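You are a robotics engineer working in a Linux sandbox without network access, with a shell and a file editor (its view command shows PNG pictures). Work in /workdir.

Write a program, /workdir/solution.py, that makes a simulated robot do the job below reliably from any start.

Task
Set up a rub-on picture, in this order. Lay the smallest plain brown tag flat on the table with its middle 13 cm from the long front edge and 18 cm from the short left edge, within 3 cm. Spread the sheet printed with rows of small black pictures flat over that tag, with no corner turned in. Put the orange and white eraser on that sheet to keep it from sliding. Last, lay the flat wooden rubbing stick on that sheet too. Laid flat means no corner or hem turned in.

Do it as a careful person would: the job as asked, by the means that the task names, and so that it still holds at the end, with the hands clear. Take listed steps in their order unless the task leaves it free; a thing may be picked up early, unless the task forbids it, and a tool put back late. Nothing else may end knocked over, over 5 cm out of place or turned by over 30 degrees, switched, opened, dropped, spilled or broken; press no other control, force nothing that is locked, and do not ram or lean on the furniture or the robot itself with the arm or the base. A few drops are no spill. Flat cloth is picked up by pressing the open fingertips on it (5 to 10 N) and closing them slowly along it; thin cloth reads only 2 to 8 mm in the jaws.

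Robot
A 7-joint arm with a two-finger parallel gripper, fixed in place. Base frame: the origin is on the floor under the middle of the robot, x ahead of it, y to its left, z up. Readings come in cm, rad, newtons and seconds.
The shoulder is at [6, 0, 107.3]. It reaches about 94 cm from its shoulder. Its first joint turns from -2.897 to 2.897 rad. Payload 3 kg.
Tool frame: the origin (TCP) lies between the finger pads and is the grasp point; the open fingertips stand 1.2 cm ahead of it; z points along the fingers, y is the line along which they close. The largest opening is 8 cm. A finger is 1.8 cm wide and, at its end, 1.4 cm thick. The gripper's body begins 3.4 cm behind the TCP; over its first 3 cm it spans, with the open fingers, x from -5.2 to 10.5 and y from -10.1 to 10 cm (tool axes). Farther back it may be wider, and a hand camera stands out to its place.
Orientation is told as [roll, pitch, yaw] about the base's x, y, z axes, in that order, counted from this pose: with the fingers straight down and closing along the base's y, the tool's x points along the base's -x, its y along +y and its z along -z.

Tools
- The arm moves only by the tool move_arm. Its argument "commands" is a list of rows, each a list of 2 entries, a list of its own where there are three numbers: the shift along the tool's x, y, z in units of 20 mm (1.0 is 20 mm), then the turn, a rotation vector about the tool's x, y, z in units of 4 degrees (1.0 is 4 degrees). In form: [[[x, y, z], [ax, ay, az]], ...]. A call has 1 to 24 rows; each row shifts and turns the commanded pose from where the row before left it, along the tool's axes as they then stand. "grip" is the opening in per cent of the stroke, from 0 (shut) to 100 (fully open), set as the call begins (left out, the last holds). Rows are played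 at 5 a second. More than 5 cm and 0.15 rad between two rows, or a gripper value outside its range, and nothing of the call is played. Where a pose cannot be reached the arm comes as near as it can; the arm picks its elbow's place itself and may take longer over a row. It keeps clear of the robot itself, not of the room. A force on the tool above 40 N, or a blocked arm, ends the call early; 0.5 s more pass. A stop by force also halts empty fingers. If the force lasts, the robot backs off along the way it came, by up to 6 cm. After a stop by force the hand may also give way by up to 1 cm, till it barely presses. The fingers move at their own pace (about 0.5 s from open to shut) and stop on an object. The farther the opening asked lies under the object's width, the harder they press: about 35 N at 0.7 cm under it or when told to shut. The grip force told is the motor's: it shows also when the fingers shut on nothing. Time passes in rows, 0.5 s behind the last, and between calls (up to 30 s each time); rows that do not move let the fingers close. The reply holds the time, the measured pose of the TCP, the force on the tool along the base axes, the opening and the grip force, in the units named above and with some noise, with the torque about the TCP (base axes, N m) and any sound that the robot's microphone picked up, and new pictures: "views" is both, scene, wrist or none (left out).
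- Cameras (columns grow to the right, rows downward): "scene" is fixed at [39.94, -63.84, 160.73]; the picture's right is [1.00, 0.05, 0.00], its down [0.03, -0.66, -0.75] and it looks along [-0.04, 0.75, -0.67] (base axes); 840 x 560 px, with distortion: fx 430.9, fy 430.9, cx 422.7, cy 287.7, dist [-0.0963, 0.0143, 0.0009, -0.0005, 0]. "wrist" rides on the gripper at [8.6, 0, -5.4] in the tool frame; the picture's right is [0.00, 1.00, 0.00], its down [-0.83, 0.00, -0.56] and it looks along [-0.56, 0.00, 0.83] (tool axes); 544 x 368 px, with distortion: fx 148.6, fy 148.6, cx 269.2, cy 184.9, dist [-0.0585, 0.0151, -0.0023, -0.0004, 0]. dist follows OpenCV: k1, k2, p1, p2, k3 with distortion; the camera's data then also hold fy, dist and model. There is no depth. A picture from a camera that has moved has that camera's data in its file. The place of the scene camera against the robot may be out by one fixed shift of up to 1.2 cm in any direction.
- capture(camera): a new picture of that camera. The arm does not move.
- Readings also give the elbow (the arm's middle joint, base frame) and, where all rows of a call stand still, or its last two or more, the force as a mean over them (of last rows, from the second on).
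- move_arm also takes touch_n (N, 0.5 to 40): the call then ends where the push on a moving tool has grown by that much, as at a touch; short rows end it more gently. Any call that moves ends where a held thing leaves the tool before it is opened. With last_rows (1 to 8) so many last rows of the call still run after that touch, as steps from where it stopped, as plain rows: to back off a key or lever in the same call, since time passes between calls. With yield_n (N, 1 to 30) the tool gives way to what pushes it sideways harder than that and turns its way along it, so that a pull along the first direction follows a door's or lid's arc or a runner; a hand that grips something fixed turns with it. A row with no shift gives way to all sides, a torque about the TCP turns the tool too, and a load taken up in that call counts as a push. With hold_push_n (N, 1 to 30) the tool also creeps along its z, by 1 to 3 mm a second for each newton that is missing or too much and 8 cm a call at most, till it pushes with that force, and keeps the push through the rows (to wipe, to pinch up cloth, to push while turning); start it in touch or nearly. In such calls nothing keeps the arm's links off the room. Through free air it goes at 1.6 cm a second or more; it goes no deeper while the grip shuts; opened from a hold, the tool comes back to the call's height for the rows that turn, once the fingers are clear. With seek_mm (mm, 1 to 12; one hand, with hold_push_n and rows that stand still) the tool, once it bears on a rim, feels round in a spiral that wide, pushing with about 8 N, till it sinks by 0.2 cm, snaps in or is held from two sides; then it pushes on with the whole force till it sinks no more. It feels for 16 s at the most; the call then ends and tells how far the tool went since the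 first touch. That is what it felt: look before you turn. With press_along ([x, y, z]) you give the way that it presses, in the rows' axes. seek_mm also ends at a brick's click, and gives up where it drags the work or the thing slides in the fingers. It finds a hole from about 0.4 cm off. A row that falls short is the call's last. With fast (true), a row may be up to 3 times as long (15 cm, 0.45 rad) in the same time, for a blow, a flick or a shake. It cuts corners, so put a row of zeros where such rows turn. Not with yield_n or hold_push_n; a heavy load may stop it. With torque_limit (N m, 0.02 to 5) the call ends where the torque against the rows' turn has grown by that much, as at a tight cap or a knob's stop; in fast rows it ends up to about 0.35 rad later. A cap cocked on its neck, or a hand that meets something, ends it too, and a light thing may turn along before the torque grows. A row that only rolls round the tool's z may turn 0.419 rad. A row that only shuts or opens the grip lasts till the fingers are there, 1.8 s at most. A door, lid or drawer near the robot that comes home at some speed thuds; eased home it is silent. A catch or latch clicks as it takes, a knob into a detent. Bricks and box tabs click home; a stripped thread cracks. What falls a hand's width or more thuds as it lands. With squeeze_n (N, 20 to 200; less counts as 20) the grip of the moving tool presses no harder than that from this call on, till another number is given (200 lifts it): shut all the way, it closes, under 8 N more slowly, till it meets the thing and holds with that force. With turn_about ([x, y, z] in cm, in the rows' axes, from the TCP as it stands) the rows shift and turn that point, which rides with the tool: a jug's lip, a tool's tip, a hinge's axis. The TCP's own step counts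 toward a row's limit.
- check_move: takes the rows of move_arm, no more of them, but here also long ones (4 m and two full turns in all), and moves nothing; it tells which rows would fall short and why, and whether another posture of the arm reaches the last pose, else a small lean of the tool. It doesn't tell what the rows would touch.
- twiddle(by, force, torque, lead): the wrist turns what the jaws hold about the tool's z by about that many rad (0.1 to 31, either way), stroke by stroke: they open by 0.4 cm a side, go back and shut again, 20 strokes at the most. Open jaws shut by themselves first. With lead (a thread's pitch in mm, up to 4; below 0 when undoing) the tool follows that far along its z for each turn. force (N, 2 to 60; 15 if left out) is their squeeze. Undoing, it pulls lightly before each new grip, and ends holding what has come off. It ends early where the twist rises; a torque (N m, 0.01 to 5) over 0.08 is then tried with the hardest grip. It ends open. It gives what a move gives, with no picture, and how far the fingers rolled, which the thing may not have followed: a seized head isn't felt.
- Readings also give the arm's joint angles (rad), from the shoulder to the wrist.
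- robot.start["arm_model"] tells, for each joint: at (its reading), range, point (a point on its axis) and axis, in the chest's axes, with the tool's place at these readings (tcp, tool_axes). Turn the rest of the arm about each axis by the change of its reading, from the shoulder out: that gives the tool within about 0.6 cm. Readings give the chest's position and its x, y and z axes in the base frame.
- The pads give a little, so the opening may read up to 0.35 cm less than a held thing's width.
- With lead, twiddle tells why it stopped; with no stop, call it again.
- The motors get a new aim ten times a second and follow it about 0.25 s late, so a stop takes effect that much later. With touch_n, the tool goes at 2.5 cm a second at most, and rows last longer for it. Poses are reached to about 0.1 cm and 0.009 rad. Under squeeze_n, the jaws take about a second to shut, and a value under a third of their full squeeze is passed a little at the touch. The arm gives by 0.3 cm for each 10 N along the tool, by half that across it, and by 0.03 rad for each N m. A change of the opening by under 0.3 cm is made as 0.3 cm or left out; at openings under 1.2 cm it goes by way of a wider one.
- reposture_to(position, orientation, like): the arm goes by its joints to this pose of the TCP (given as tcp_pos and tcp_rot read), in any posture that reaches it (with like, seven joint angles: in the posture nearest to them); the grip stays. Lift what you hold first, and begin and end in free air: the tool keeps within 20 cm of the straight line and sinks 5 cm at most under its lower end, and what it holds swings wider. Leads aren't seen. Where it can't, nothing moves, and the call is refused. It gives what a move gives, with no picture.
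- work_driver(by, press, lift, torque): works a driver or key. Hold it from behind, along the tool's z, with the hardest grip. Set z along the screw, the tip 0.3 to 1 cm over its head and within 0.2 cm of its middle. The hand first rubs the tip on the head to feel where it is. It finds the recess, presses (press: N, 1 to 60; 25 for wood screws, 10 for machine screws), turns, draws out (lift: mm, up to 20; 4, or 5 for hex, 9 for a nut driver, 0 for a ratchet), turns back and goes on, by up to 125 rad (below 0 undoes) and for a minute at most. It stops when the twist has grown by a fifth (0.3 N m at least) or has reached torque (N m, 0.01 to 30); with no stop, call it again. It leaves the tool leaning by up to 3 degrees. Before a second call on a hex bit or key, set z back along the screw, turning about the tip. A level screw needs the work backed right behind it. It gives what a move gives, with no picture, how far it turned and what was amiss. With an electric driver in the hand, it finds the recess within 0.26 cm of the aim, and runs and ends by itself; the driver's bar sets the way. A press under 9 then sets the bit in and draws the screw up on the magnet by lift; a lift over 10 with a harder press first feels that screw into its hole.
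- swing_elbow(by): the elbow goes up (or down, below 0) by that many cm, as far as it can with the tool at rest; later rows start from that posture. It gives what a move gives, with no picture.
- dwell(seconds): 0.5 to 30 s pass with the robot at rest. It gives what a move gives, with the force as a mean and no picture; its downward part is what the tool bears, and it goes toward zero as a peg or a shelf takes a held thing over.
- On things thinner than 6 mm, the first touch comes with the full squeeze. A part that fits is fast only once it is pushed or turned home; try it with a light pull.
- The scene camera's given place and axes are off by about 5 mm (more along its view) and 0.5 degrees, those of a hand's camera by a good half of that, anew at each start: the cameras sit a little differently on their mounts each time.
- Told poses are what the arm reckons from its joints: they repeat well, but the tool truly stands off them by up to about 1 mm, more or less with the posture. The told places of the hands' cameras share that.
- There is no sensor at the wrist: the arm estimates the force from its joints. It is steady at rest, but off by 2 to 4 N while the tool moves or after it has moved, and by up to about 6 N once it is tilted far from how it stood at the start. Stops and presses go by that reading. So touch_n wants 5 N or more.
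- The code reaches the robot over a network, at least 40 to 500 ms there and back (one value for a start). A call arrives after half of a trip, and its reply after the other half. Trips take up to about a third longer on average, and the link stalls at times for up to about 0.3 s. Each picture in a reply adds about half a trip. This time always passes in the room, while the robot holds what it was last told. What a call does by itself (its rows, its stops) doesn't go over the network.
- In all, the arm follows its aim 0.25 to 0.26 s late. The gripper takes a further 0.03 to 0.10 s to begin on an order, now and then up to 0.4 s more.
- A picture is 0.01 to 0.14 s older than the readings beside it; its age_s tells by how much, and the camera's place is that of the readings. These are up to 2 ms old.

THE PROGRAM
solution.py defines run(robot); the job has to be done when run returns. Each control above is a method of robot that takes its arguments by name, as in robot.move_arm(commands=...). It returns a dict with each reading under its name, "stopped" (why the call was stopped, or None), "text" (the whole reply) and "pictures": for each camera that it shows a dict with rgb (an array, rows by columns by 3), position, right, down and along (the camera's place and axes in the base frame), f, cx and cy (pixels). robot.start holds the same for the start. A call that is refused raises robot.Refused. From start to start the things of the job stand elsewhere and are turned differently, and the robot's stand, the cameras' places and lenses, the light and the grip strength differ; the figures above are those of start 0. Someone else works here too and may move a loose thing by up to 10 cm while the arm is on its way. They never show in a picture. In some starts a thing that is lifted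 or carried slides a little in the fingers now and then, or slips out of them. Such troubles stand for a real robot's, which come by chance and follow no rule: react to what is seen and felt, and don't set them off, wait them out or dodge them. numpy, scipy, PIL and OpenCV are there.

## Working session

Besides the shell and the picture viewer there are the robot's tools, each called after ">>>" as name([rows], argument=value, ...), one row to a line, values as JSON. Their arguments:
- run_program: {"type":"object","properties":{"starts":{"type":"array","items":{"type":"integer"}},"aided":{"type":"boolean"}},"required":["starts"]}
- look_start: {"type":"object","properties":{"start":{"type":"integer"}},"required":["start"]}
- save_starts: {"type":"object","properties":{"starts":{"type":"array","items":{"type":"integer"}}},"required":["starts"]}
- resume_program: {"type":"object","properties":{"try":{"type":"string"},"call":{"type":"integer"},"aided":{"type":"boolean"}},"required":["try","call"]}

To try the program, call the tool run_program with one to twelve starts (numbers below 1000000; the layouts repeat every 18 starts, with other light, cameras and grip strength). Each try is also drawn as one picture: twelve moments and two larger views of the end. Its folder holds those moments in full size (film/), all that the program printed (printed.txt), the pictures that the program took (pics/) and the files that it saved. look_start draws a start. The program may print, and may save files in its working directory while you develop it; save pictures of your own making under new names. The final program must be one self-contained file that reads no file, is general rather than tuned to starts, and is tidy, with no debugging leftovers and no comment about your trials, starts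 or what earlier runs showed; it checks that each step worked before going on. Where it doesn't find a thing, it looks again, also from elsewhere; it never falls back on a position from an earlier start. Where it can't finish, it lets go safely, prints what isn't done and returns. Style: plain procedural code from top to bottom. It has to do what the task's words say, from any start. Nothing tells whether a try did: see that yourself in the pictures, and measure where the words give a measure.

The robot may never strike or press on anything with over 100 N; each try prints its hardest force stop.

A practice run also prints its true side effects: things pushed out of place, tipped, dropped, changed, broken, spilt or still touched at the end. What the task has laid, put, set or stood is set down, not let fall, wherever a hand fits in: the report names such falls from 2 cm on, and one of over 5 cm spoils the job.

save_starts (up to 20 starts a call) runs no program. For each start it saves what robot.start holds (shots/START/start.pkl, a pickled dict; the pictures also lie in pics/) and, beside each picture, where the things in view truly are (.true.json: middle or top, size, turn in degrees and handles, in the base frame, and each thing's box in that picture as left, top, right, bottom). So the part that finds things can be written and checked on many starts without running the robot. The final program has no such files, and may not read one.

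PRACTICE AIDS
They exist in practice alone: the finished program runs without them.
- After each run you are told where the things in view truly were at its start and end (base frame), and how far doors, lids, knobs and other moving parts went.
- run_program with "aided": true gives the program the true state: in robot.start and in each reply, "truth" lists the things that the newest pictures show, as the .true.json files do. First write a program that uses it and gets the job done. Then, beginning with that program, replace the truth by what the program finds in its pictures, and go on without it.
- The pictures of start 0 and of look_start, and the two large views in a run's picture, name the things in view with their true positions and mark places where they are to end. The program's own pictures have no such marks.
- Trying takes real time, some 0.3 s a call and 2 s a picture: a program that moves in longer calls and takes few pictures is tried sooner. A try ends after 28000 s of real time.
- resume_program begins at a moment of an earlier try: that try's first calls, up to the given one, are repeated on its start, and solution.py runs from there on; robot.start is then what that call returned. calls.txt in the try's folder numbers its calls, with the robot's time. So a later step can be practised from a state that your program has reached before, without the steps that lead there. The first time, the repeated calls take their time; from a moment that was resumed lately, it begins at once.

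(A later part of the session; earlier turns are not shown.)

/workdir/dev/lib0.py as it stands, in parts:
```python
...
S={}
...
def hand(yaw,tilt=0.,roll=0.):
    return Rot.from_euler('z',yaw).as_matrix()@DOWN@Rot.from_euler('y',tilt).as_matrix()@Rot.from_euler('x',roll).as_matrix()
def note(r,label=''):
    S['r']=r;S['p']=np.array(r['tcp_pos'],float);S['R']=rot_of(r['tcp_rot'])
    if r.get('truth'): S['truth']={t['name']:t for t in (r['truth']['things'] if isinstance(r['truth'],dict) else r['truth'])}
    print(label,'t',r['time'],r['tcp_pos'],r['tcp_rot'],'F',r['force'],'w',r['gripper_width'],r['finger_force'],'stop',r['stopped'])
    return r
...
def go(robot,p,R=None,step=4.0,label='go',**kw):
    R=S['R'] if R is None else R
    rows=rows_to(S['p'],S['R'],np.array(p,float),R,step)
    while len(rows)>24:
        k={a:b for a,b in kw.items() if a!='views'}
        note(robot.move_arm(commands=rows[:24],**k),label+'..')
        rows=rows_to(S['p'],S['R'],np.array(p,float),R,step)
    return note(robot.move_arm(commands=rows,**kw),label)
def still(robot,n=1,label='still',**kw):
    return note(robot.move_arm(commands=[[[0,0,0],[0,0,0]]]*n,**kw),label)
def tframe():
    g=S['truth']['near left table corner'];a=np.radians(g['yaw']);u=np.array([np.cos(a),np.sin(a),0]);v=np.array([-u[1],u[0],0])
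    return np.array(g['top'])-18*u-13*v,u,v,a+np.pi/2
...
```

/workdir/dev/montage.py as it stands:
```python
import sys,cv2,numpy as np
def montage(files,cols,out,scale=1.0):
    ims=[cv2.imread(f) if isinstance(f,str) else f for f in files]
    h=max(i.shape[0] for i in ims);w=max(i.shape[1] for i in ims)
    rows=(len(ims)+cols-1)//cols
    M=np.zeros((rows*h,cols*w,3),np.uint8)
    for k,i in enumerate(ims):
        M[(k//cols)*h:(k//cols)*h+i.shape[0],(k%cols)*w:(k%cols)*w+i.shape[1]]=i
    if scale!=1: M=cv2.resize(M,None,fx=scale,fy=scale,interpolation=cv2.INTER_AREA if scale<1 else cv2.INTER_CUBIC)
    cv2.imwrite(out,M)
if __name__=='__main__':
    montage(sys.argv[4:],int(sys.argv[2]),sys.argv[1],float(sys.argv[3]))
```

>>> run_program(starts=[0], aided=true)

```text
start 0: the program ran to its end; ended at 57 s after 34 calls; force stops 0; side effects: none; picture: runs/003_start0/film.png
truly, at the start (base frame, cm): small tag middle [18.2, 60.4, 90.1], turned -45.0 degrees; near left table corner top [14.1, 45.3, 90.0], turned -45.0 degrees; rub-on transfer sheet middle [36.1, 29.0, 90.0], its own corners [[24.6, 23.2, 90.1], [37.7, 16.3, 90.0], [47.5, 34.8, 90.0], [34.4, 41.7, 90.1]], 100% lying open; eraser middle [55.2, 29.4, 90.6], turned 17.0 degrees; wooden rubbing stick middle [50.9, 18.4, 93.1], turned -45.0 degrees; mister button middle [22.2, 69.7, 103.4], slid to -0.0 (shut 0.0, open 0.7)
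truly, at the end (base frame, cm): near left table corner top [14.1, 45.3, 90.0], turned -45.0 degrees; rub-on transfer sheet middle [13.4, 45.4, 92.2], its own corners [[1.9, 44.0, 91.4], [11.2, 33.5, 91.1], [24.8, 48.7, 92.5], [15.7, 56.9, 93.6]], 77% lying open; eraser middle [55.2, 29.4, 90.6], turned 17.0 degrees; wooden rubbing stick middle [50.9, 18.4, 93.1], turned -45.0 degrees; mister button middle [22.2, 69.7, 103.4], slid to -0.0 (shut 0.0, open 0.7); water mister middle [22.2, 69.7, 96.0], turned -45.0 degrees; cotton rag middle [38.1, 53.6, 90.1], its own corners [[27.3, 56.7, 90.1], [42.2, 43.5, 90.1], [42.6, 43.7, 90.3], [27.6, 56.6, 90.3]], 53% lying open; sponge middle [51.2, 59.8, 91.6]
truly, parts that move: mister button slides from 0 (shut) to 7 (open) mm: -0 at the start, -0 to -0 on the way, -0 at the end
ame': 'rub-on transfer sheet', 'centre': [35.5, 29.6, 93.8], 'corners': [[44.3, 36.2, 92.7], [36.3, 39.8, 91.1], [27.4, 25.5, 95.1], [34.9, 17.9, 94.4]], 'top_z': 97.5, 'own_corners': [[27.0, 28.2, 97.5], [34.9, 17.9, 94.4], [44.3, 36.2, 92.7], [36.3, 39.8, 91.1]], 'lies_open': 0.57}
go t 42.9 [36.07, 29.02, 97.1] [0.0, 0.005, 1.082] F [0.1, 1.6, -0.1] w 0.31 5.5 stop None
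{'name': 'rub-on transfer sheet', 'centre': [35.4, 29.6, 96.8], 'corners': [[44.2, 36.1, 95.7], [35.9, 39.8, 94.0], [27.4, 25.6, 98.3], [34.8, 17.9, 97.5]], 'top_z': 100.7, 'own_corners': [[27.0, 28.4, 100.7], [34.8, 17.9, 97.5], [44.2, 36.1, 95.7], [35.9, 39.8, 94.0]], 'lies_open': 0.57}
go t 44.3 [36.08, 29.0, 103.13] [-0.002, 0.0, 1.087] F [0.3, 0.2, 0.6] w 0.31 5.5 stop None
{'name': 'rub-on transfer sheet', 'centre': [35.4, 29.6, 102.9], 'corners': [[44.2, 36.2, 101.8], [35.8, 39.8, 100.1], [27.4, 25.5, 104.3], [34.9, 17.9, 103.4]], 'top_z': 106.6, 'own_corners': [[27.0, 28.4, 106.6], [34.9, 17.9, 103.4], [44.2, 36.2, 101.8], [35.8, 39.8, 100.1]], 'lies_open': 0.57}
go t 47.7 [14.04, 45.31, 103.05] [0.004, 0.001, 0.787] F [-0.3, -0.6, 0.7] w 0.31 5.6 stop None
{'name': 'rub-on transfer sheet', 'centre': [13.6, 46.1, 102.8], 'corners': [[23.9, 49.8, 101.6], [16.9, 55.8, 100.0], [4.8, 44.7, 104.4], [9.5, 35.2, 103.5]], 'top_z': 106.6, 'own_corners': [[5.3, 47.7, 106.6], [9.5, 35.2, 103.5], [23.9, 49.8, 101.6], [16.9, 55.8, 100.0]], 'lies_open': 0.57}
go t 50.7 [14.13, 45.26, 92.06] [-0.002, -0.003, 0.789] F [0.5, 1.0, 2.5] w 0.31 5.8 stop None
{'name': 'rub-on transfer sheet', 'centre': [13.8, 46.0, 92.0], 'corners': [[23.9, 50.1, 90.2], [19.0, 55.1, 90.0], [4.7, 44.5, 93.0], [9.6, 35.0, 92.1]], 'top_z': 95.5, 'own_corners': [[5.1, 47.2, 95.5], [9.6, 35.0, 92.1], [23.9, 50.1, 90.2], [19.0, 55.1, 90.0]], 'lies_open': 0.58}
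still t 52.2 [14.13, 45.25, 92.06] [-0.002, -0.003, 0.789] F [0.6, 1.0, 2.4] w 2.42 0.4 stop None
still t 53.5 [14.13, 45.25, 92.07] [-0.002, -0.003, 0.789] F [0.6, 0.9, 2.2] w 4.81 0.1 stop None
still t 54.9 [14.13, 45.25, 92.07] [-0.002, -0.003, 0.789] F [0.6, 1.0, 2.2] w 8.01 0.1 stop None
go t 57.2 [14.22, 45.27, 109.96] [0.0, -0.002, 0.782] F [-0.2, 0.2, -0.2] w 8.01 0.1 stop None
{'name': 'rub-on transfer sheet', 'centre': [13.4, 45.4, 92.2], 'corners': [[24.8, 48.7, 92.5], [15.7, 56.9, 93.6], [1.9, 44.0, 91.4], [11.2, 33.5, 91.1]], 'top_z': 96.8, 'own_corners': [[1.9, 44.0, 91.4], [11.2, 33.5, 91.1], [24.8, 48.7, 92.5], [15.7, 56.9, 93.6]], 'lies_open': 0.77}
```

```bash
cd /workdir; cut -c1-220 runs/003_start0/printed.txt | head -32; ls runs/003_start0/pics/*.png; python3 dev/montage.py dev/m.png 3 1 $(ls runs/003_start0/pics/*wrist.png | tail -n +2 | head -18)
```

```text
start t 0.0 [-0.6, 38.37, 118.92] [0.0, 0.0, 0.0] F [0.0, 0.0, 0.0] w 8.01 0.1 stop None
go t 2.2 [18.26, 60.38, 115.03] [0.0, 0.004, 0.79] F [-1.4, 0.4, 1.5] w 8.01 0.1 stop None
go t 3.7 [18.18, 60.47, 99.98] [0.0, -0.007, 0.779] F [0.3, 0.9, 1.5] w 8.01 0.1 stop None
go t 4.7 [18.16, 60.39, 92.59] [0.0, 0.004, 0.787] F [0.1, 0.5, 1.3] w 8.01 0.1 stop None
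touch t 6.3 [18.24, 60.39, 91.28] [0.0, 0.004, 0.787] F [-0.4, 1.9, 1.7] w 8.01 0.0 stop stopped in row 5: the force on the tool changed by as much as was asked; the commanded pose now lies on the row's line, as far alon
still t 7.4 [18.24, 60.39, 91.28] [0.0, 0.004, 0.787] F [-0.3, 2.1, 1.3] w 8.01 0.1 stop None
go t 8.2 [18.23, 60.38, 91.37] [0.002, -0.009, 0.787] F [-1.4, 0.2, 1.0] w 8.01 0.0 stop None
still t 10.6 [18.23, 60.39, 91.36] [0.002, -0.009, 0.787] F [-1.3, 0.2, 0.8] w 5.9 20.7 stop None
go t 11.5 [18.24, 60.43, 99.38] [-0.002, 0.004, 0.78] F [-0.5, 0.8, -1.0] w 5.9 20.2 stop None
go t 13.1 [14.15, 45.22, 98.96] [0.002, 0.0, 0.787] F [-0.4, 0.9, 0.6] w 5.9 20.2 stop None
go t 14.1 [14.12, 45.4, 92.19] [0.002, -0.001, 0.787] F [-0.6, 0.3, 1.1] w 5.9 21.1 stop None
touch t 15.5 [14.09, 45.29, 91.34] [0.002, 0.0, 0.787] F [-0.4, 0.1, 0.5] w 5.9 20.3 stop stopped in row 4: the force on the tool changed by as much as was asked; the commanded pose now lies on the row's line, as far alo
still t 16.8 [14.09, 45.29, 91.34] [0.002, -0.001, 0.787] F [-0.6, 0.1, 0.5] w 8.01 0.1 stop None
go t 18.4 [14.04, 45.36, 109.96] [-0.002, 0.0, 0.789] F [-0.5, 0.7, -1.7] w 8.01 0.0 stop None
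{'name': 'small tag', 'centre': [14.1, 45.3, 90.1], 'size': [6.0, 10.0, 0.3], 'yaw': -45.0, 'tilt': 0, 'foot_top_z': [90.0, 90.3]}
go t 20.6 [36.07, 28.9, 110.1] [0.0, 0.002, 1.078] F [-0.7, 0.4, -0.3] w 8.01 0.0 stop None
go t 22.4 [36.08, 29.01, 92.4] [0.0, 0.004, 1.086] F [0.0, 0.7, 1.5] w 8.01 0.0 stop None
touch t 23.8 [36.22, 29.06, 91.36] [0.0, 0.004, 1.086] F [-0.6, 1.6, 2.6] w 8.01 0.0 stop stopped in row 4: the force on the tool changed by as much as was asked; the commanded pose now lies on the row's line, as far alo
still t 25.4 [36.19, 29.05, 91.36] [0.0, 0.0, 1.085] F [-1.4, 1.8, 6.6] w 8.01 0.0 stop None
still t 26.8 [36.12, 29.03, 91.35] [0.0, -0.005, 1.082] F [1.0, 1.0, 5.5] w 6.84 0.6 stop None
still t 28.1 [36.12, 29.01, 91.35] [0.0, -0.005, 1.082] F [-0.7, 0.3, 8.0] w 5.56 0.3 stop None
still t 29.5 [36.13, 29.05, 91.35] [0.0, -0.007, 1.082] F [1.1, 0.1, 7.9] w 4.32 0.3 stop None
still t 30.9 [36.12, 29.02, 91.36] [-0.002, -0.007, 1.082] F [1.3, 0.6, 5.7] w 3.09 1.0 stop None
still t 32.4 [36.13, 29.05, 91.36] [-0.005, -0.002, 1.082] F [0.1, -0.1, 8.6] w 1.82 0.0 stop None
still t 33.6 [36.09, 29.0, 91.43] [-0.002, -0.003, 1.082] F [-0.5, 0.6, 1.1] w 0.88 0.5 stop stopped in row 2: the held thing left the tool; the commanded pose is now the measured one
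still t 39.6 [36.14, 29.02, 91.4] [-0.002, -0.005, 1.082] F [-1.7, 0.1, 6.8] w 0.34 7.0 stop None
still t 40.7 [36.14, 29.02, 91.4] [-0.002, -0.005, 1.082] F [-1.7, 0.1, 6.9] w 0.34 6.5 stop None
{'name': 'rub-on transfer sheet', 'centre': [35.6, 29.7, 91.5], 'corners': [[43.6, 36.9, 90.0], [37.8, 40.0, 90.0], [27.5, 25.6, 92.8], [35.0, 17.9, 91.7]], 'top_z': 95.1, 'own_corners': [[27.1, 28.5, 95.0], [35.0, 17.9,
go t 41.7 [36.1, 29.01, 94.06] [-0.002, -0.005, 1.082] F [0.3, 1.5, -0.1] w 0.31 5.0 stop None
{'name': 'rub-on transfer sheet', 'centre': [35.5, 29.6, 93.8], 'corners': [[44.3, 36.2, 92.7], [36.3, 39.8, 91.1], [27.4, 25.5, 95.1], [34.9, 17.9, 94.4]], 'top_z': 97.5, 'own_corners': [[27.0, 28.2, 97.5], [34.9, 17.9,
go t 42.9 [36.07, 29.02, 97.1] [0.0, 0.005, 1.082] F [0.1, 1.6, -0.1] w 0.31 5.5 stop None
{'name': 'rub-on transfer sheet', 'centre': [35.4, 29.6, 96.8], 'corners': [[44.2, 36.1, 95.7], [35.9, 39.8, 94.0], [27.4, 25.6, 98.3], [34.8, 17.9, 97.5]], 'top_z': 100.7, 'own_corners': [[27.0, 28.4, 100.7], [34.8, 17.
runs/003_start0/pics/000_scene.png
runs/003_start0/pics/000_wrist.png
runs/003_start0/pics/001_wrist.png
runs/003_start0/pics/002_wrist.png
runs/003_start0/pics/003_wrist.png
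runs/003_start0/pics/008_wrist.png
runs/003_start0/pics/009_scene.png
runs/003_start0/pics/009_wrist.png
runs/003_start0/pics/015_scene.png
runs/003_start0/pics/015_wrist.png
runs/003_start0/pics/016_wrist.png
runs/003_start0/pics/017_wrist.png
runs/003_start0/pics/022_wrist.png
runs/003_start0/pics/025_wrist.png
runs/003_start0/pics/030_scene.png
runs/003_start0/pics/030_wrist.png
runs/003_start0/pics/031_scene.png
runs/003_start0/pics/031_wrist.png
runs/003_start0/pics/032_scene.png
runs/003_start0/pics/032_wrist.png
runs/003_start0/pics/033_scene.png
runs/003_start0/pics/033_wrist.png
runs/003_start0/pics/034_scene.png
runs/003_start0/pics/034_wrist.png
runs/003_start0/pics/035_scene.png
runs/003_start0/pics/035_wrist.png
runs/003_start0/pics/039_scene.png
runs/003_start0/pics/039_wrist.png
```

View /workdir/runs/003_start0/film.png

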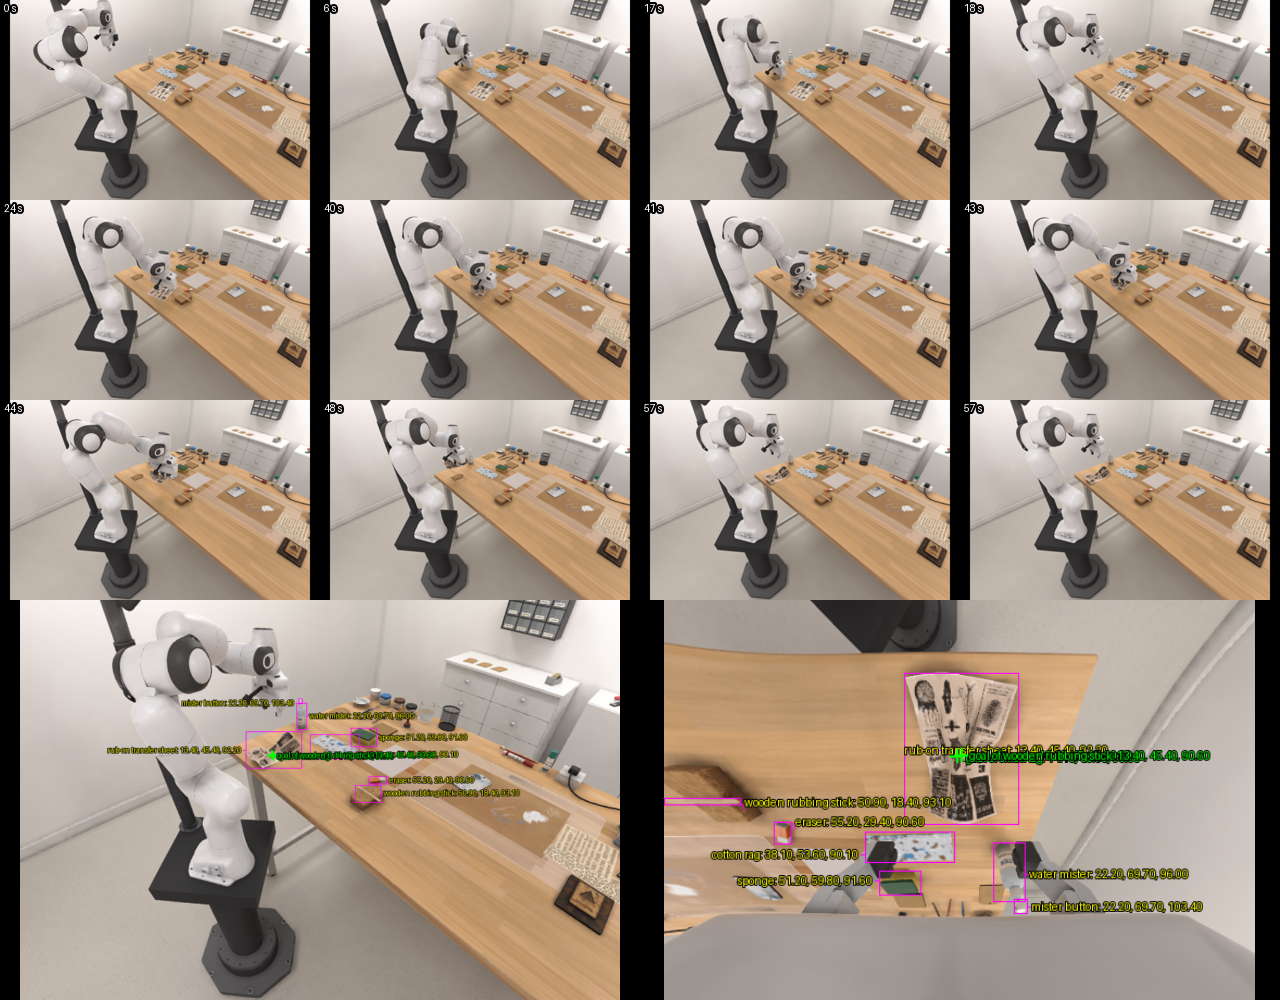

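View /workdir/dev/m.png

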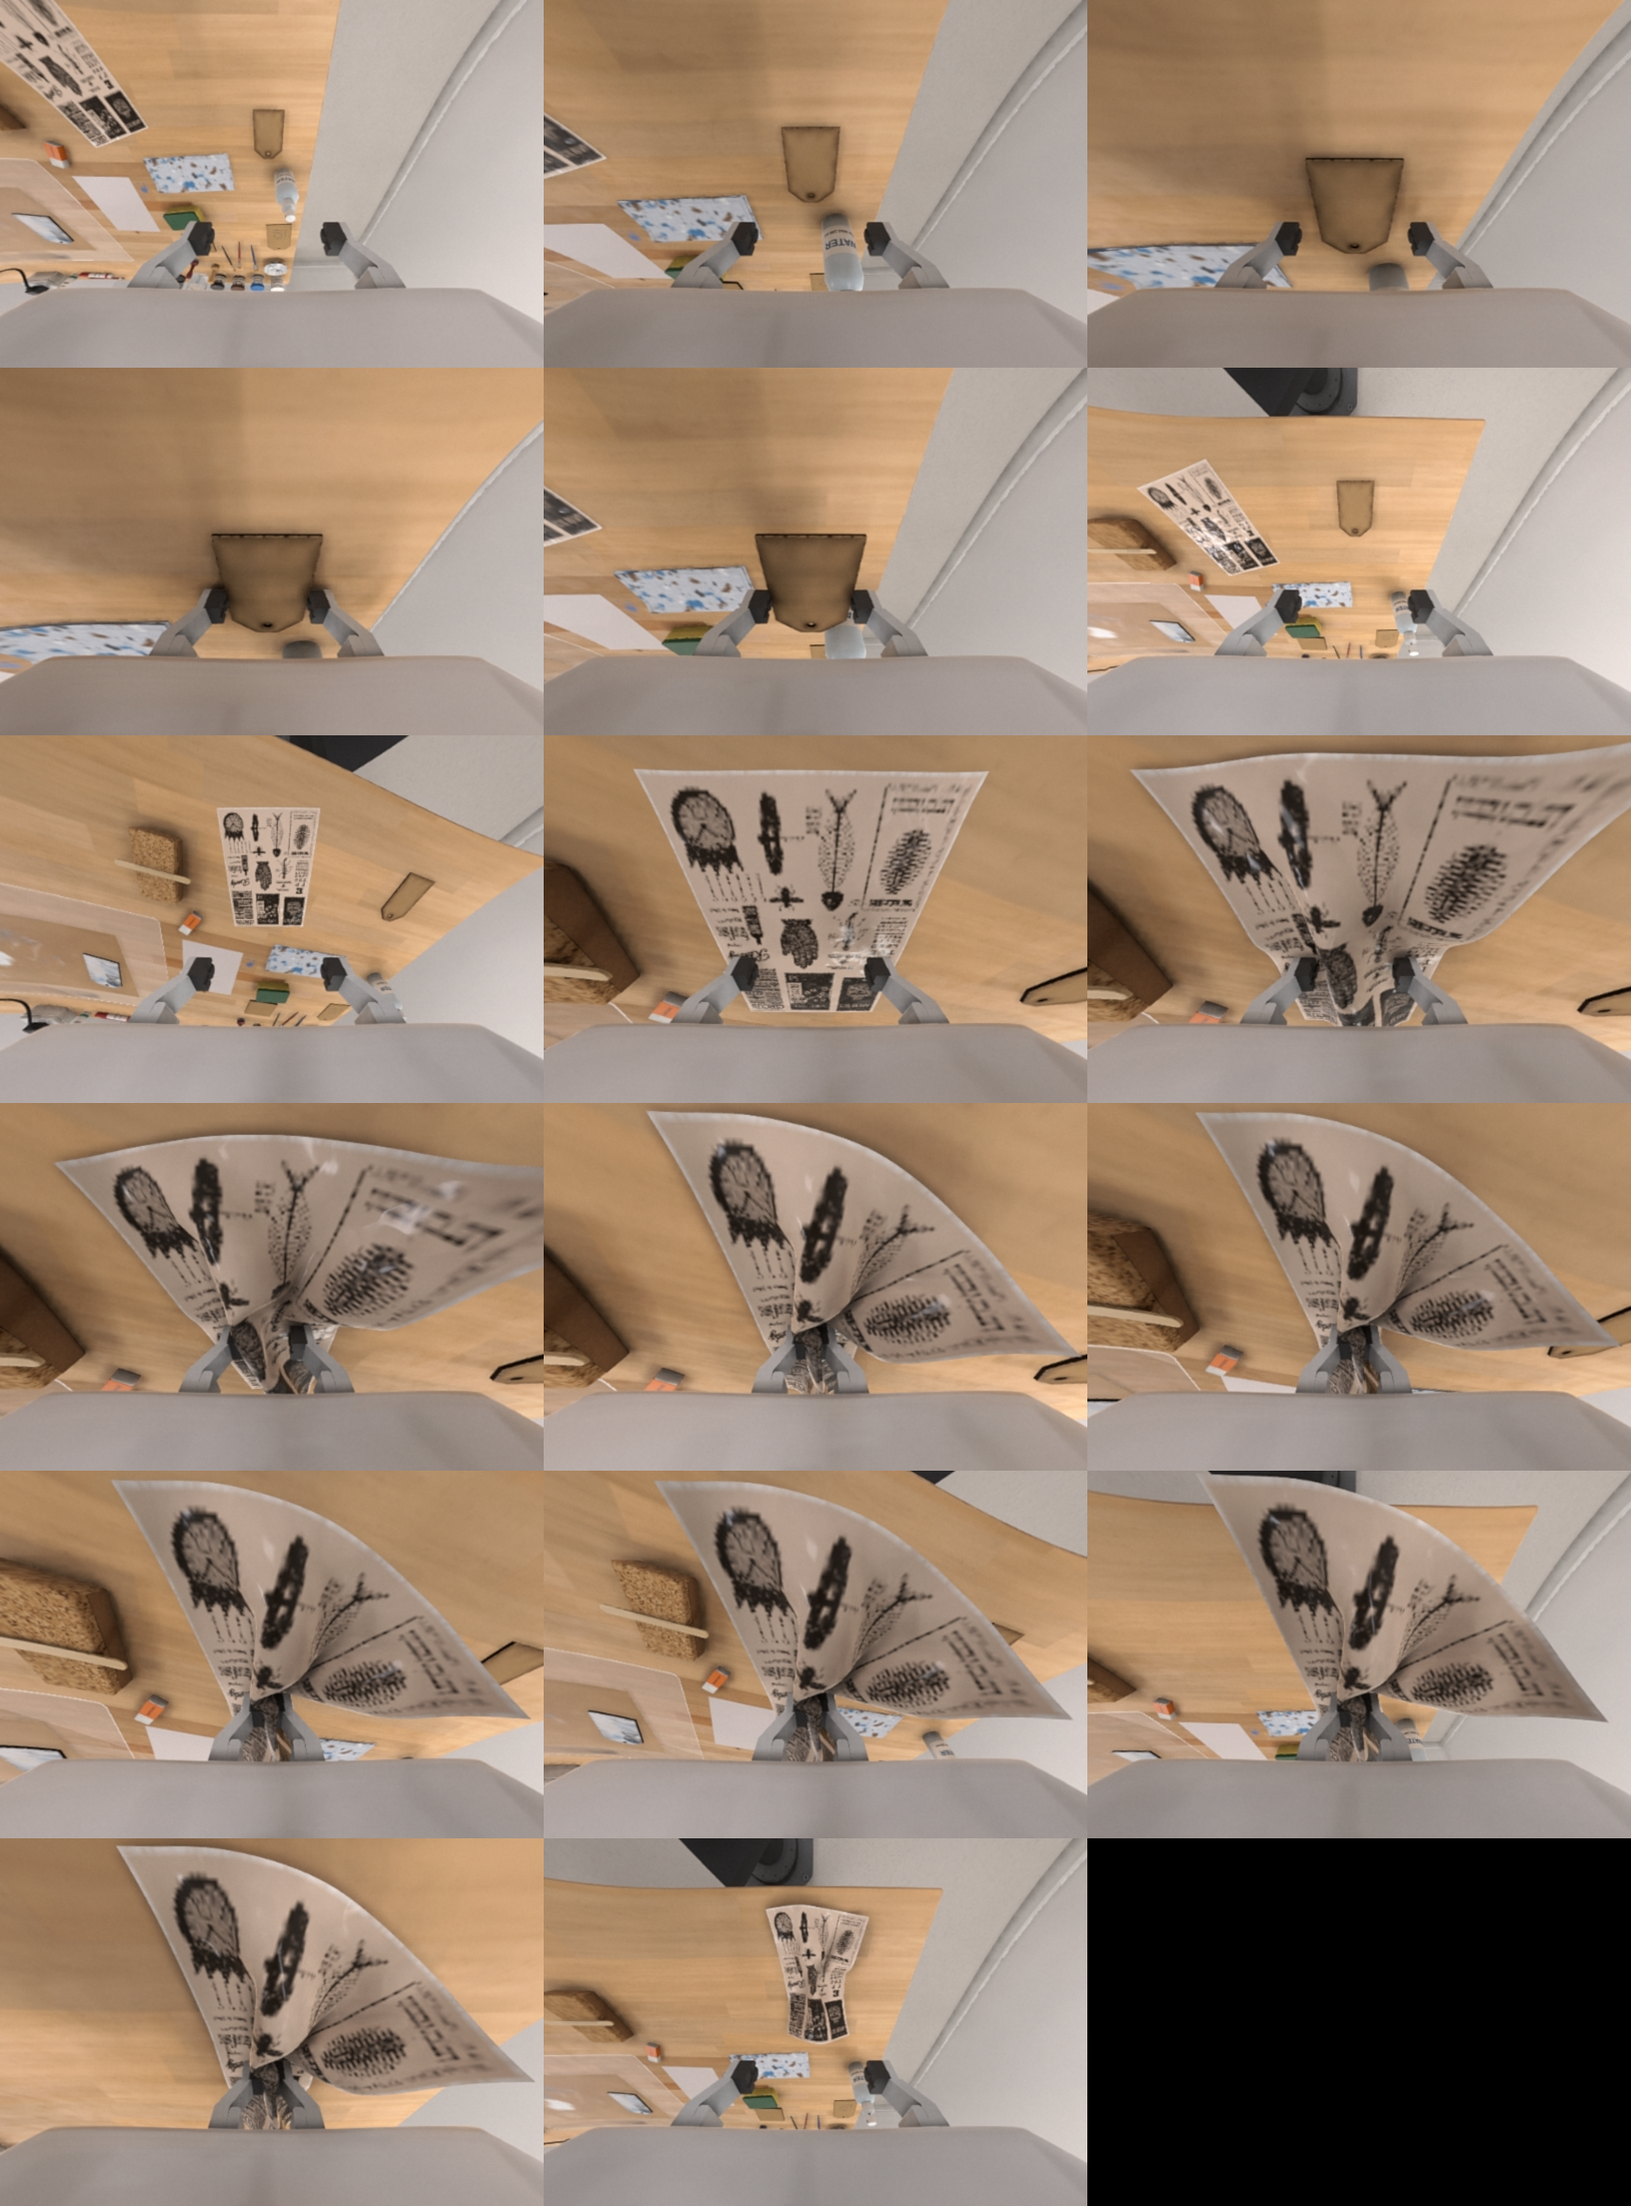

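```bash
cd /workdir; tail -3 runs/003_start0/calls.txt; cat >> dev/lib0.py <<'E'
def sheet(label=''):
    s=S['truth'].get('rub-on transfer sheet')
    if s is None: print('   no sheet');return
    C,u,v,_=S['frame']
    f=lambda p:[round(float((np.array(p)-C)@a),1) for a in (u,v,Z)]
    print('   SHEET',label,'c',f(s['centre']),[f(c) for c in s['own_corners']],'top',s['top_z'],'open',s['lies_open'])
def thing(name):
    s=S['truth'].get(name)
    if s is None: print('   no',name);return
    C,u,v,_=S['frame']
    f=lambda p:[round(float((np.array(p)-C)@a),1) for a in (u,v,Z)]
    print('   ',name,f(s['centre']),s['yaw'],s['tilt'],s['foot_top_z'])
E
cat > dev/e3.py <<'E'
def run(robot):
    note(robot.start,'start');S['frame']=tframe()
    C,u,v,yv=tframe()
    for k in range(3):
        robot.dwell(seconds=5)
        still(robot,1,views='wrist');sheet()
    g=C+18*u+13*v
    go(robot,g+8*Z,grip=30)
    go(robot,g+1*Z,step=.5,touch_n=7,views='wrist');sheet()
    still(robot,5,hold_push_n=7,grip=65,views='wrist');sheet()
    still(robot,5,hold_push_n=7,grip=100,views='wrist');sheet()
    go(robot,g+20*Z,views='wrist');sheet()
E
cat dev/lib0.py dev/e3.py > solution.py
```

```text
32 53.5 s move_arm
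33 54.9 s move_arm
34 57.2 s move_arm
```

>>> resume_program(try="003_start0", call=34, aided=true)

```text
start 0: the program ran to its end; ended at 87 s after 11 calls; force stops 0; side effects: none; picture: runs/004_start0/film.png
truly, at the start (base frame, cm): small tag middle [18.2, 60.4, 90.1], turned -45.0 degrees; near left table corner top [14.1, 45.3, 90.0], turned -45.0 degrees; rub-on transfer sheet middle [36.1, 29.0, 90.0], its own corners [[24.6, 23.2, 90.1], [37.7, 16.3, 90.0], [47.5, 34.8, 90.0], [34.4, 41.7, 90.1]], 100% lying open; eraser middle [55.2, 29.4, 90.6], turned 17.0 degrees; wooden rubbing stick middle [50.9, 18.4, 93.1], turned -45.0 degrees; mister button middle [22.2, 69.7, 103.4], slid to -0.0 (shut 0.0, open 0.7)
truly, at the end (base frame, cm): near left table corner top [14.1, 45.3, 90.0], turned -45.0 degrees; rub-on transfer sheet middle [13.1, 45.3, 91.8], its own corners [[1.3, 44.1, 92.9], [10.7, 33.2, 91.8], [25.2, 47.6, 92.1], [15.5, 57.1, 92.8]], 90% lying open; eraser middle [55.2, 29.4, 90.6], turned 17.0 degrees; wooden rubbing stick middle [50.9, 18.4, 93.1], turned -45.0 degrees; mister button middle [22.2, 69.7, 103.4], slid to -0.0 (shut 0.0, open 0.7); water mister middle [22.2, 69.7, 96.0], turned -45.0 degrees; cotton rag middle [38.1, 53.6, 90.1], its own corners [[27.3, 56.7, 90.1], [42.2, 43.5, 90.1], [42.6, 43.7, 90.3], [27.6, 56.6, 90.3]], 53% lying open; sponge middle [51.2, 59.8, 91.6]
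truly, parts that move: mister button slides from 0 (shut) to 7 (open) mm: -0 at the start, -0 to -0 on the way, -0 at the end
start t 57.2 [14.25, 45.25, 109.96] [0.0, -0.002, 0.782] F [-0.2, 0.2, -0.2] w 8.01 0.1 stop None
still t 63.6 [14.26, 45.25, 109.94] [0.0, 0.0, 0.782] F [-0.3, 0.2, -0.3] w 8.01 0.0 stop None
   SHEET  c [17.4, 12.6, 2.2] [[10.3, 3.5, 1.4], [24.3, 2.6, 1.1], [23.2, 23.0, 2.5], [10.9, 22.3, 3.6]] top 96.8 open 0.77
still t 70.0 [14.26, 45.25, 109.94] [0.0, 0.0, 0.782] F [-0.4, 0.2, -0.3] w 8.01 0.1 stop None
   SHEET  c [17.4, 12.6, 2.2] [[10.3, 3.5, 1.4], [24.3, 2.6, 1.1], [23.2, 23.0, 2.5], [10.9, 22.3, 3.6]] top 96.8 open 0.77
still t 76.3 [14.26, 45.25, 109.94] [0.0, 0.0, 0.782] F [-0.3, 0.1, -0.2] w 8.01 0.1 stop None
   SHEET  c [17.4, 12.6, 2.2] [[10.3, 3.5, 1.4], [24.3, 2.6, 1.1], [23.2, 23.0, 2.5], [10.9, 22.3, 3.6]] top 96.8 open 0.77
go t 77.5 [14.0, 45.27, 98.02] [0.0, 0.004, 0.782] F [0.0, 1.4, 1.8] w 2.44 0.1 stop None
go t 81.1 [14.09, 45.49, 91.84] [0.0, 0.002, 0.782] F [0.1, 0.9, 0.7] w 2.44 0.4 stop stopped in row 15: the force on the tool changed by as much as was asked; the commanded pose now lies on the row's line, as far along as the tool got
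   SHEET  c [17.6, 12.9, 1.7] [[10.4, 5.6, 5.8], [23.5, 2.1, 2.0], [23.8, 22.9, 0.0], [11.2, 22.6, 2.1]] top 95.8 open 0.83
still t 83.5 [14.07, 45.45, 91.65] [0.002, 0.0, 0.784] F [-1.2, 1.4, 6.5] w 5.15 0.5 stop None
   SHEET  c [17.4, 12.6, 1.5] [[9.9, 4.7, 4.9], [23.7, 2.1, 2.2], [24.4, 22.8, 0.1], [10.4, 22.5, 1.5]] top 94.9 open 0.88
still t 85.3 [14.08, 45.43, 91.37] [0.002, 0.0, 0.784] F [-0.3, -0.3, 5.6] w 7.96 0.0 stop None
   SHEET  c [17.4, 12.6, 1.6] [[9.6, 4.3, 4.5], [23.9, 2.2, 2.6], [24.7, 22.7, 1.1], [10.3, 22.5, 1.8]] top 94.5 open 0.93
go t 87.0 [14.08, 45.34, 109.87] [0.002, 0.0, 0.784] F [-1.5, -0.8, -0.3] w 7.96 0.0 stop None
   SHEET  c [17.3, 12.3, 1.8] [[9.8, 3.1, 2.9], [24.2, 2.0, 1.8], [24.3, 22.4, 2.1], [10.6, 22.3, 2.8]] top 95.1 open 0.9
```

```bash
cd /workdir; cat > dev/e4.py <<'E'
def run(robot):
    note(robot.start,'start');S['frame']=tframe()
    C,u,v,yv=tframe()
    sh=S['truth']['rub-on transfer sheet'];c=np.array(sh['centre']);oc=np.array(sh['own_corners'])
    e=oc[3]-oc[0];e[2]=0;e/=np.linalg.norm(e);ys=np.arctan2(e[1],e[0]);R=hand(ys)
    p=c-e*8;p[2]=90
    go(robot,p+12*Z,R,grip=100,squeeze_n=200)
    for w in (95,90,82,70,55):
        go(robot,p+2*Z,R)
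        go(robot,p+.8*Z,R,step=.4,touch_n=5,label='touch')
        still(robot,4,hold_push_n=6)
        still(robot,4,grip=w,hold_push_n=6,views='wrist');sheet('closed %d'%w)
        if w<80:
            go(robot,p+4*Z,R,step=1,views='wrist');sheet('lifted closed')
        still(robot,3,grip=100)
        go(robot,p+8*Z,R,views='wrist');sheet('free')
E
cat dev/lib0.py dev/e4.py > solution.py; sed -i "s/'stop',r\['stopped'\])/'stop',(r['stopped'] or '')[:60])/" dev/lib0.py; cat dev/lib0.py dev/e4.py > solution.py
```

```text
(no output)
```

>>> resume_program(try="003_start0", call=13, aided=true)

```text
start 0: the program ran to its end; ended at 65 s after 33 calls; force stops 0; side effects: none; picture: runs/005_start0/film.png
truly, at the start (base frame, cm): small tag middle [18.2, 60.4, 90.1], turned -45.0 degrees; near left table corner top [14.1, 45.3, 90.0], turned -45.0 degrees; rub-on transfer sheet middle [36.1, 29.0, 90.0], its own corners [[24.6, 23.2, 90.1], [37.7, 16.3, 90.0], [47.5, 34.8, 90.0], [34.4, 41.7, 90.1]], 100% lying open; eraser middle [55.2, 29.4, 90.6], turned 17.0 degrees; wooden rubbing stick middle [50.9, 18.4, 93.1], turned -45.0 degrees; mister button middle [22.2, 69.7, 103.4], slid to -0.0 (shut 0.0, open 0.7)
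truly, at the end (base frame, cm): small tag middle [14.1, 45.3, 90.1], turned -45.0 degrees; near left table corner top [14.1, 45.3, 90.0], turned -45.0 degrees; rub-on transfer sheet middle [35.6, 29.2, 90.1], its own corners [[23.8, 24.2, 90.0], [36.3, 16.4, 90.7], [47.4, 34.3, 90.0], [34.8, 42.1, 90.1]], 100% lying open; eraser middle [55.2, 29.4, 90.6], turned 17.0 degrees; wooden rubbing stick middle [50.9, 18.4, 93.1], turned -45.0 degrees; sanding block middle [50.9, 18.4, 91.5], turned 45.0 degrees; cotton rag middle [38.1, 53.6, 90.1], its own corners [[27.3, 56.7, 90.1], [42.2, 43.5, 90.1], [42.6, 43.7, 90.3], [27.6, 56.6, 90.3]], 53% lying open; white backing paper middle [63.2, 44.7, 90.0], its own corners [[50.5, 42.6, 90.0], [60.9, 32.1, 90.0], [75.9, 46.8, 90.0], [65.6, 57.3, 90.0]], 100% lying open; sponge middle [51.2, 59.8, 91.6]
truly, parts that move: mister button slides from 0 (shut) to 7 (open) mm: -0 at the start, -0 to -0 on the way, -0 at the end
 91.4 open 1.0
still t 44.9 [32.37, 21.95, 91.38] [0.0, -0.004, 1.08] F [0.1, 0.5, 1.1] w 8.01 0.0 stop 
go t 45.8 [32.27, 21.9, 97.78] [-0.005, 0.003, 1.08] F [-0.1, 1.6, 0.1] w 8.01 0.1 stop 
   SHEET free c [44.5, 16.7, 0.0] [[40.1, 4.7, 0.1], [54.4, 8.5, 0.0], [49.0, 28.8, 0.0], [34.6, 25.0, 0.1]] top 90.1 open 1.0
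go t 46.8 [32.38, 21.97, 92.01] [0.009, 0.003, 1.089] F [-0.5, -0.4, 0.7] w 8.01 0.1 stop 
touch t 48.2 [32.44, 22.02, 91.35] [0.0, -0.002, 1.089] F [-1.1, 0.8, 2.6] w 8.01 0.1 stop stopped in row 4: the force on the tool changed by as much a
still t 49.5 [32.41, 22.0, 91.35] [0.0, -0.004, 1.089] F [0.6, -0.1, 6.1] w 8.01 0.1 stop 
still t 51.3 [32.47, 21.99, 91.34] [-0.001, -0.001, 1.082] F [-0.8, -0.4, 5.9] w 5.49 0.8 stop 
   SHEET closed 70 c [45.2, 16.8, 0.3] [[41.4, 5.0, 0.2], [54.1, 8.3, 0.0], [49.7, 28.8, 0.0], [35.4, 25.0, 0.0]] top 91.7 open 1.0
go t 52.5 [32.27, 21.85, 93.75] [-0.001, 0.0, 1.082] F [0.1, 0.4, 0.6] w 5.46 0.2 stop 
   SHEET lifted closed c [44.8, 16.9, 0.0] [[40.1, 4.9, 0.1], [54.4, 8.4, 0.0], [49.5, 28.8, 0.0], [35.2, 25.4, 0.1]] top 90.1 open 1.0
still t 53.8 [32.27, 21.87, 93.76] [-0.001, 0.0, 1.082] F [0.1, 0.4, 0.5] w 7.98 0.0 stop 
go t 54.9 [32.35, 22.01, 98.05] [-0.001, 0.0, 1.082] F [-0.7, 0.5, -0.5] w 7.98 0.2 stop 
   SHEET free c [44.8, 16.9, 0.0] [[40.1, 4.9, 0.1], [54.4, 8.4, 0.0], [49.5, 28.8, 0.0], [35.2, 25.4, 0.1]] top 90.1 open 1.0
go t 55.9 [32.42, 21.88, 91.98] [0.002, 0.002, 1.091] F [-0.5, 0.7, 1.6] w 7.98 0.1 stop 
touch t 57.2 [32.36, 21.96, 91.34] [0.0, 0.0, 1.084] F [0.1, -0.1, 5.4] w 7.98 0.1 stop stopped in row 3: the force on the tool changed by as much a
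still t 58.6 [32.38, 21.97, 91.33] [0.0, 0.0, 1.084] F [-1.2, -0.6, 6.6] w 7.98 0.0 stop 
still t 61.3 [32.37, 21.96, 91.34] [0.0, -0.009, 1.084] F [1.1, 0.8, 5.3] w 4.37 0.1 stop 
   SHEET closed 55 c [45.2, 16.9, 0.7] [[41.7, 5.3, 0.2], [52.4, 7.6, 0.0], [50.4, 28.4, 0.0], [35.9, 25.2, 0.0]] top 92.7 open 0.93
go t 62.5 [32.31, 21.92, 93.82] [0.004, 0.007, 1.084] F [0.2, 0.0, 0.8] w 4.37 0.0 stop 
   SHEET lifted closed c [44.6, 16.8, 0.1] [[39.8, 4.9, 0.0], [54.1, 8.3, 0.7], [49.3, 28.8, 0.0], [34.9, 25.4, 0.1]] top 90.8 open 1.0
still t 63.8 [32.32, 21.94, 93.85] [0.0, 0.01, 1.084] F [0.0, 0.4, -0.6] w 7.98 0.0 stop 
go t 64.8 [32.38, 21.89, 97.97] [-0.002, 0.0, 1.084] F [-0.7, 0.2, -1.0] w 7.98 0.0 stop 
   SHEET free c [44.6, 16.8, 0.1] [[39.8, 4.9, 0.0], [54.1, 8.3, 0.7], [49.3, 28.8, 0.0], [34.9, 25.4, 0.1]] top 90.8 open 1.0
```

```bash
cd /workdir; grep SHEET runs/005_start0/printed.txt; python3 dev/montage.py dev/m.png 3 1 $(ls runs/005_start0/pics/*wrist.png | tail -n 12)
```

```text
   SHEET closed 95 c [45.1, 16.9, 0.2] [[41.3, 4.8, 0.0], [55.1, 8.9, 0.0], [49.0, 29.1, 0.0], [34.9, 24.7, 0.0]] top 91.3 open 1.0
   SHEET free c [45.1, 16.9, 0.0] [[41.1, 4.7, 0.1], [55.2, 9.0, 0.0], [49.1, 29.1, 0.0], [35.0, 24.7, 0.1]] top 90.1 open 1.0
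   SHEET closed 90 c [45.1, 16.9, 0.3] [[41.6, 4.8, 0.0], [55.0, 9.0, 0.0], [49.0, 29.1, 0.0], [34.9, 24.7, 0.0]] top 91.5 open 1.0
   SHEET free c [45.2, 17.0, 0.0] [[41.2, 4.8, 0.1], [55.3, 9.2, 0.0], [49.0, 29.2, 0.0], [34.9, 24.8, 0.1]] top 90.1 open 1.0
   SHEET closed 82 c [44.9, 16.9, 0.3] [[41.2, 4.8, 0.1], [54.6, 8.9, 0.0], [48.9, 29.1, 0.0], [34.8, 24.7, 0.0]] top 91.4 open 1.0
   SHEET free c [44.5, 16.7, 0.0] [[40.1, 4.7, 0.1], [54.4, 8.5, 0.0], [49.0, 28.8, 0.0], [34.6, 25.0, 0.1]] top 90.1 open 1.0
   SHEET closed 70 c [45.2, 16.8, 0.3] [[41.4, 5.0, 0.2], [54.1, 8.3, 0.0], [49.7, 28.8, 0.0], [35.4, 25.0, 0.0]] top 91.7 open 1.0
   SHEET lifted closed c [44.8, 16.9, 0.0] [[40.1, 4.9, 0.1], [54.4, 8.4, 0.0], [49.5, 28.8, 0.0], [35.2, 25.4, 0.1]] top 90.1 open 1.0
   SHEET free c [44.8, 16.9, 0.0] [[40.1, 4.9, 0.1], [54.4, 8.4, 0.0], [49.5, 28.8, 0.0], [35.2, 25.4, 0.1]] top 90.1 open 1.0
   SHEET closed 55 c [45.2, 16.9, 0.7] [[41.7, 5.3, 0.2], [52.4, 7.6, 0.0], [50.4, 28.4, 0.0], [35.9, 25.2, 0.0]] top 92.7 open 0.93
   SHEET lifted closed c [44.6, 16.8, 0.1] [[39.8, 4.9, 0.0], [54.1, 8.3, 0.7], [49.3, 28.8, 0.0], [34.9, 25.4, 0.1]] top 90.8 open 1.0
   SHEET free c [44.6, 16.8, 0.1] [[39.8, 4.9, 0.0], [54.1, 8.3, 0.7], [49.3, 28.8, 0.0], [34.9, 25.4, 0.1]] top 90.8 open 1.0
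```

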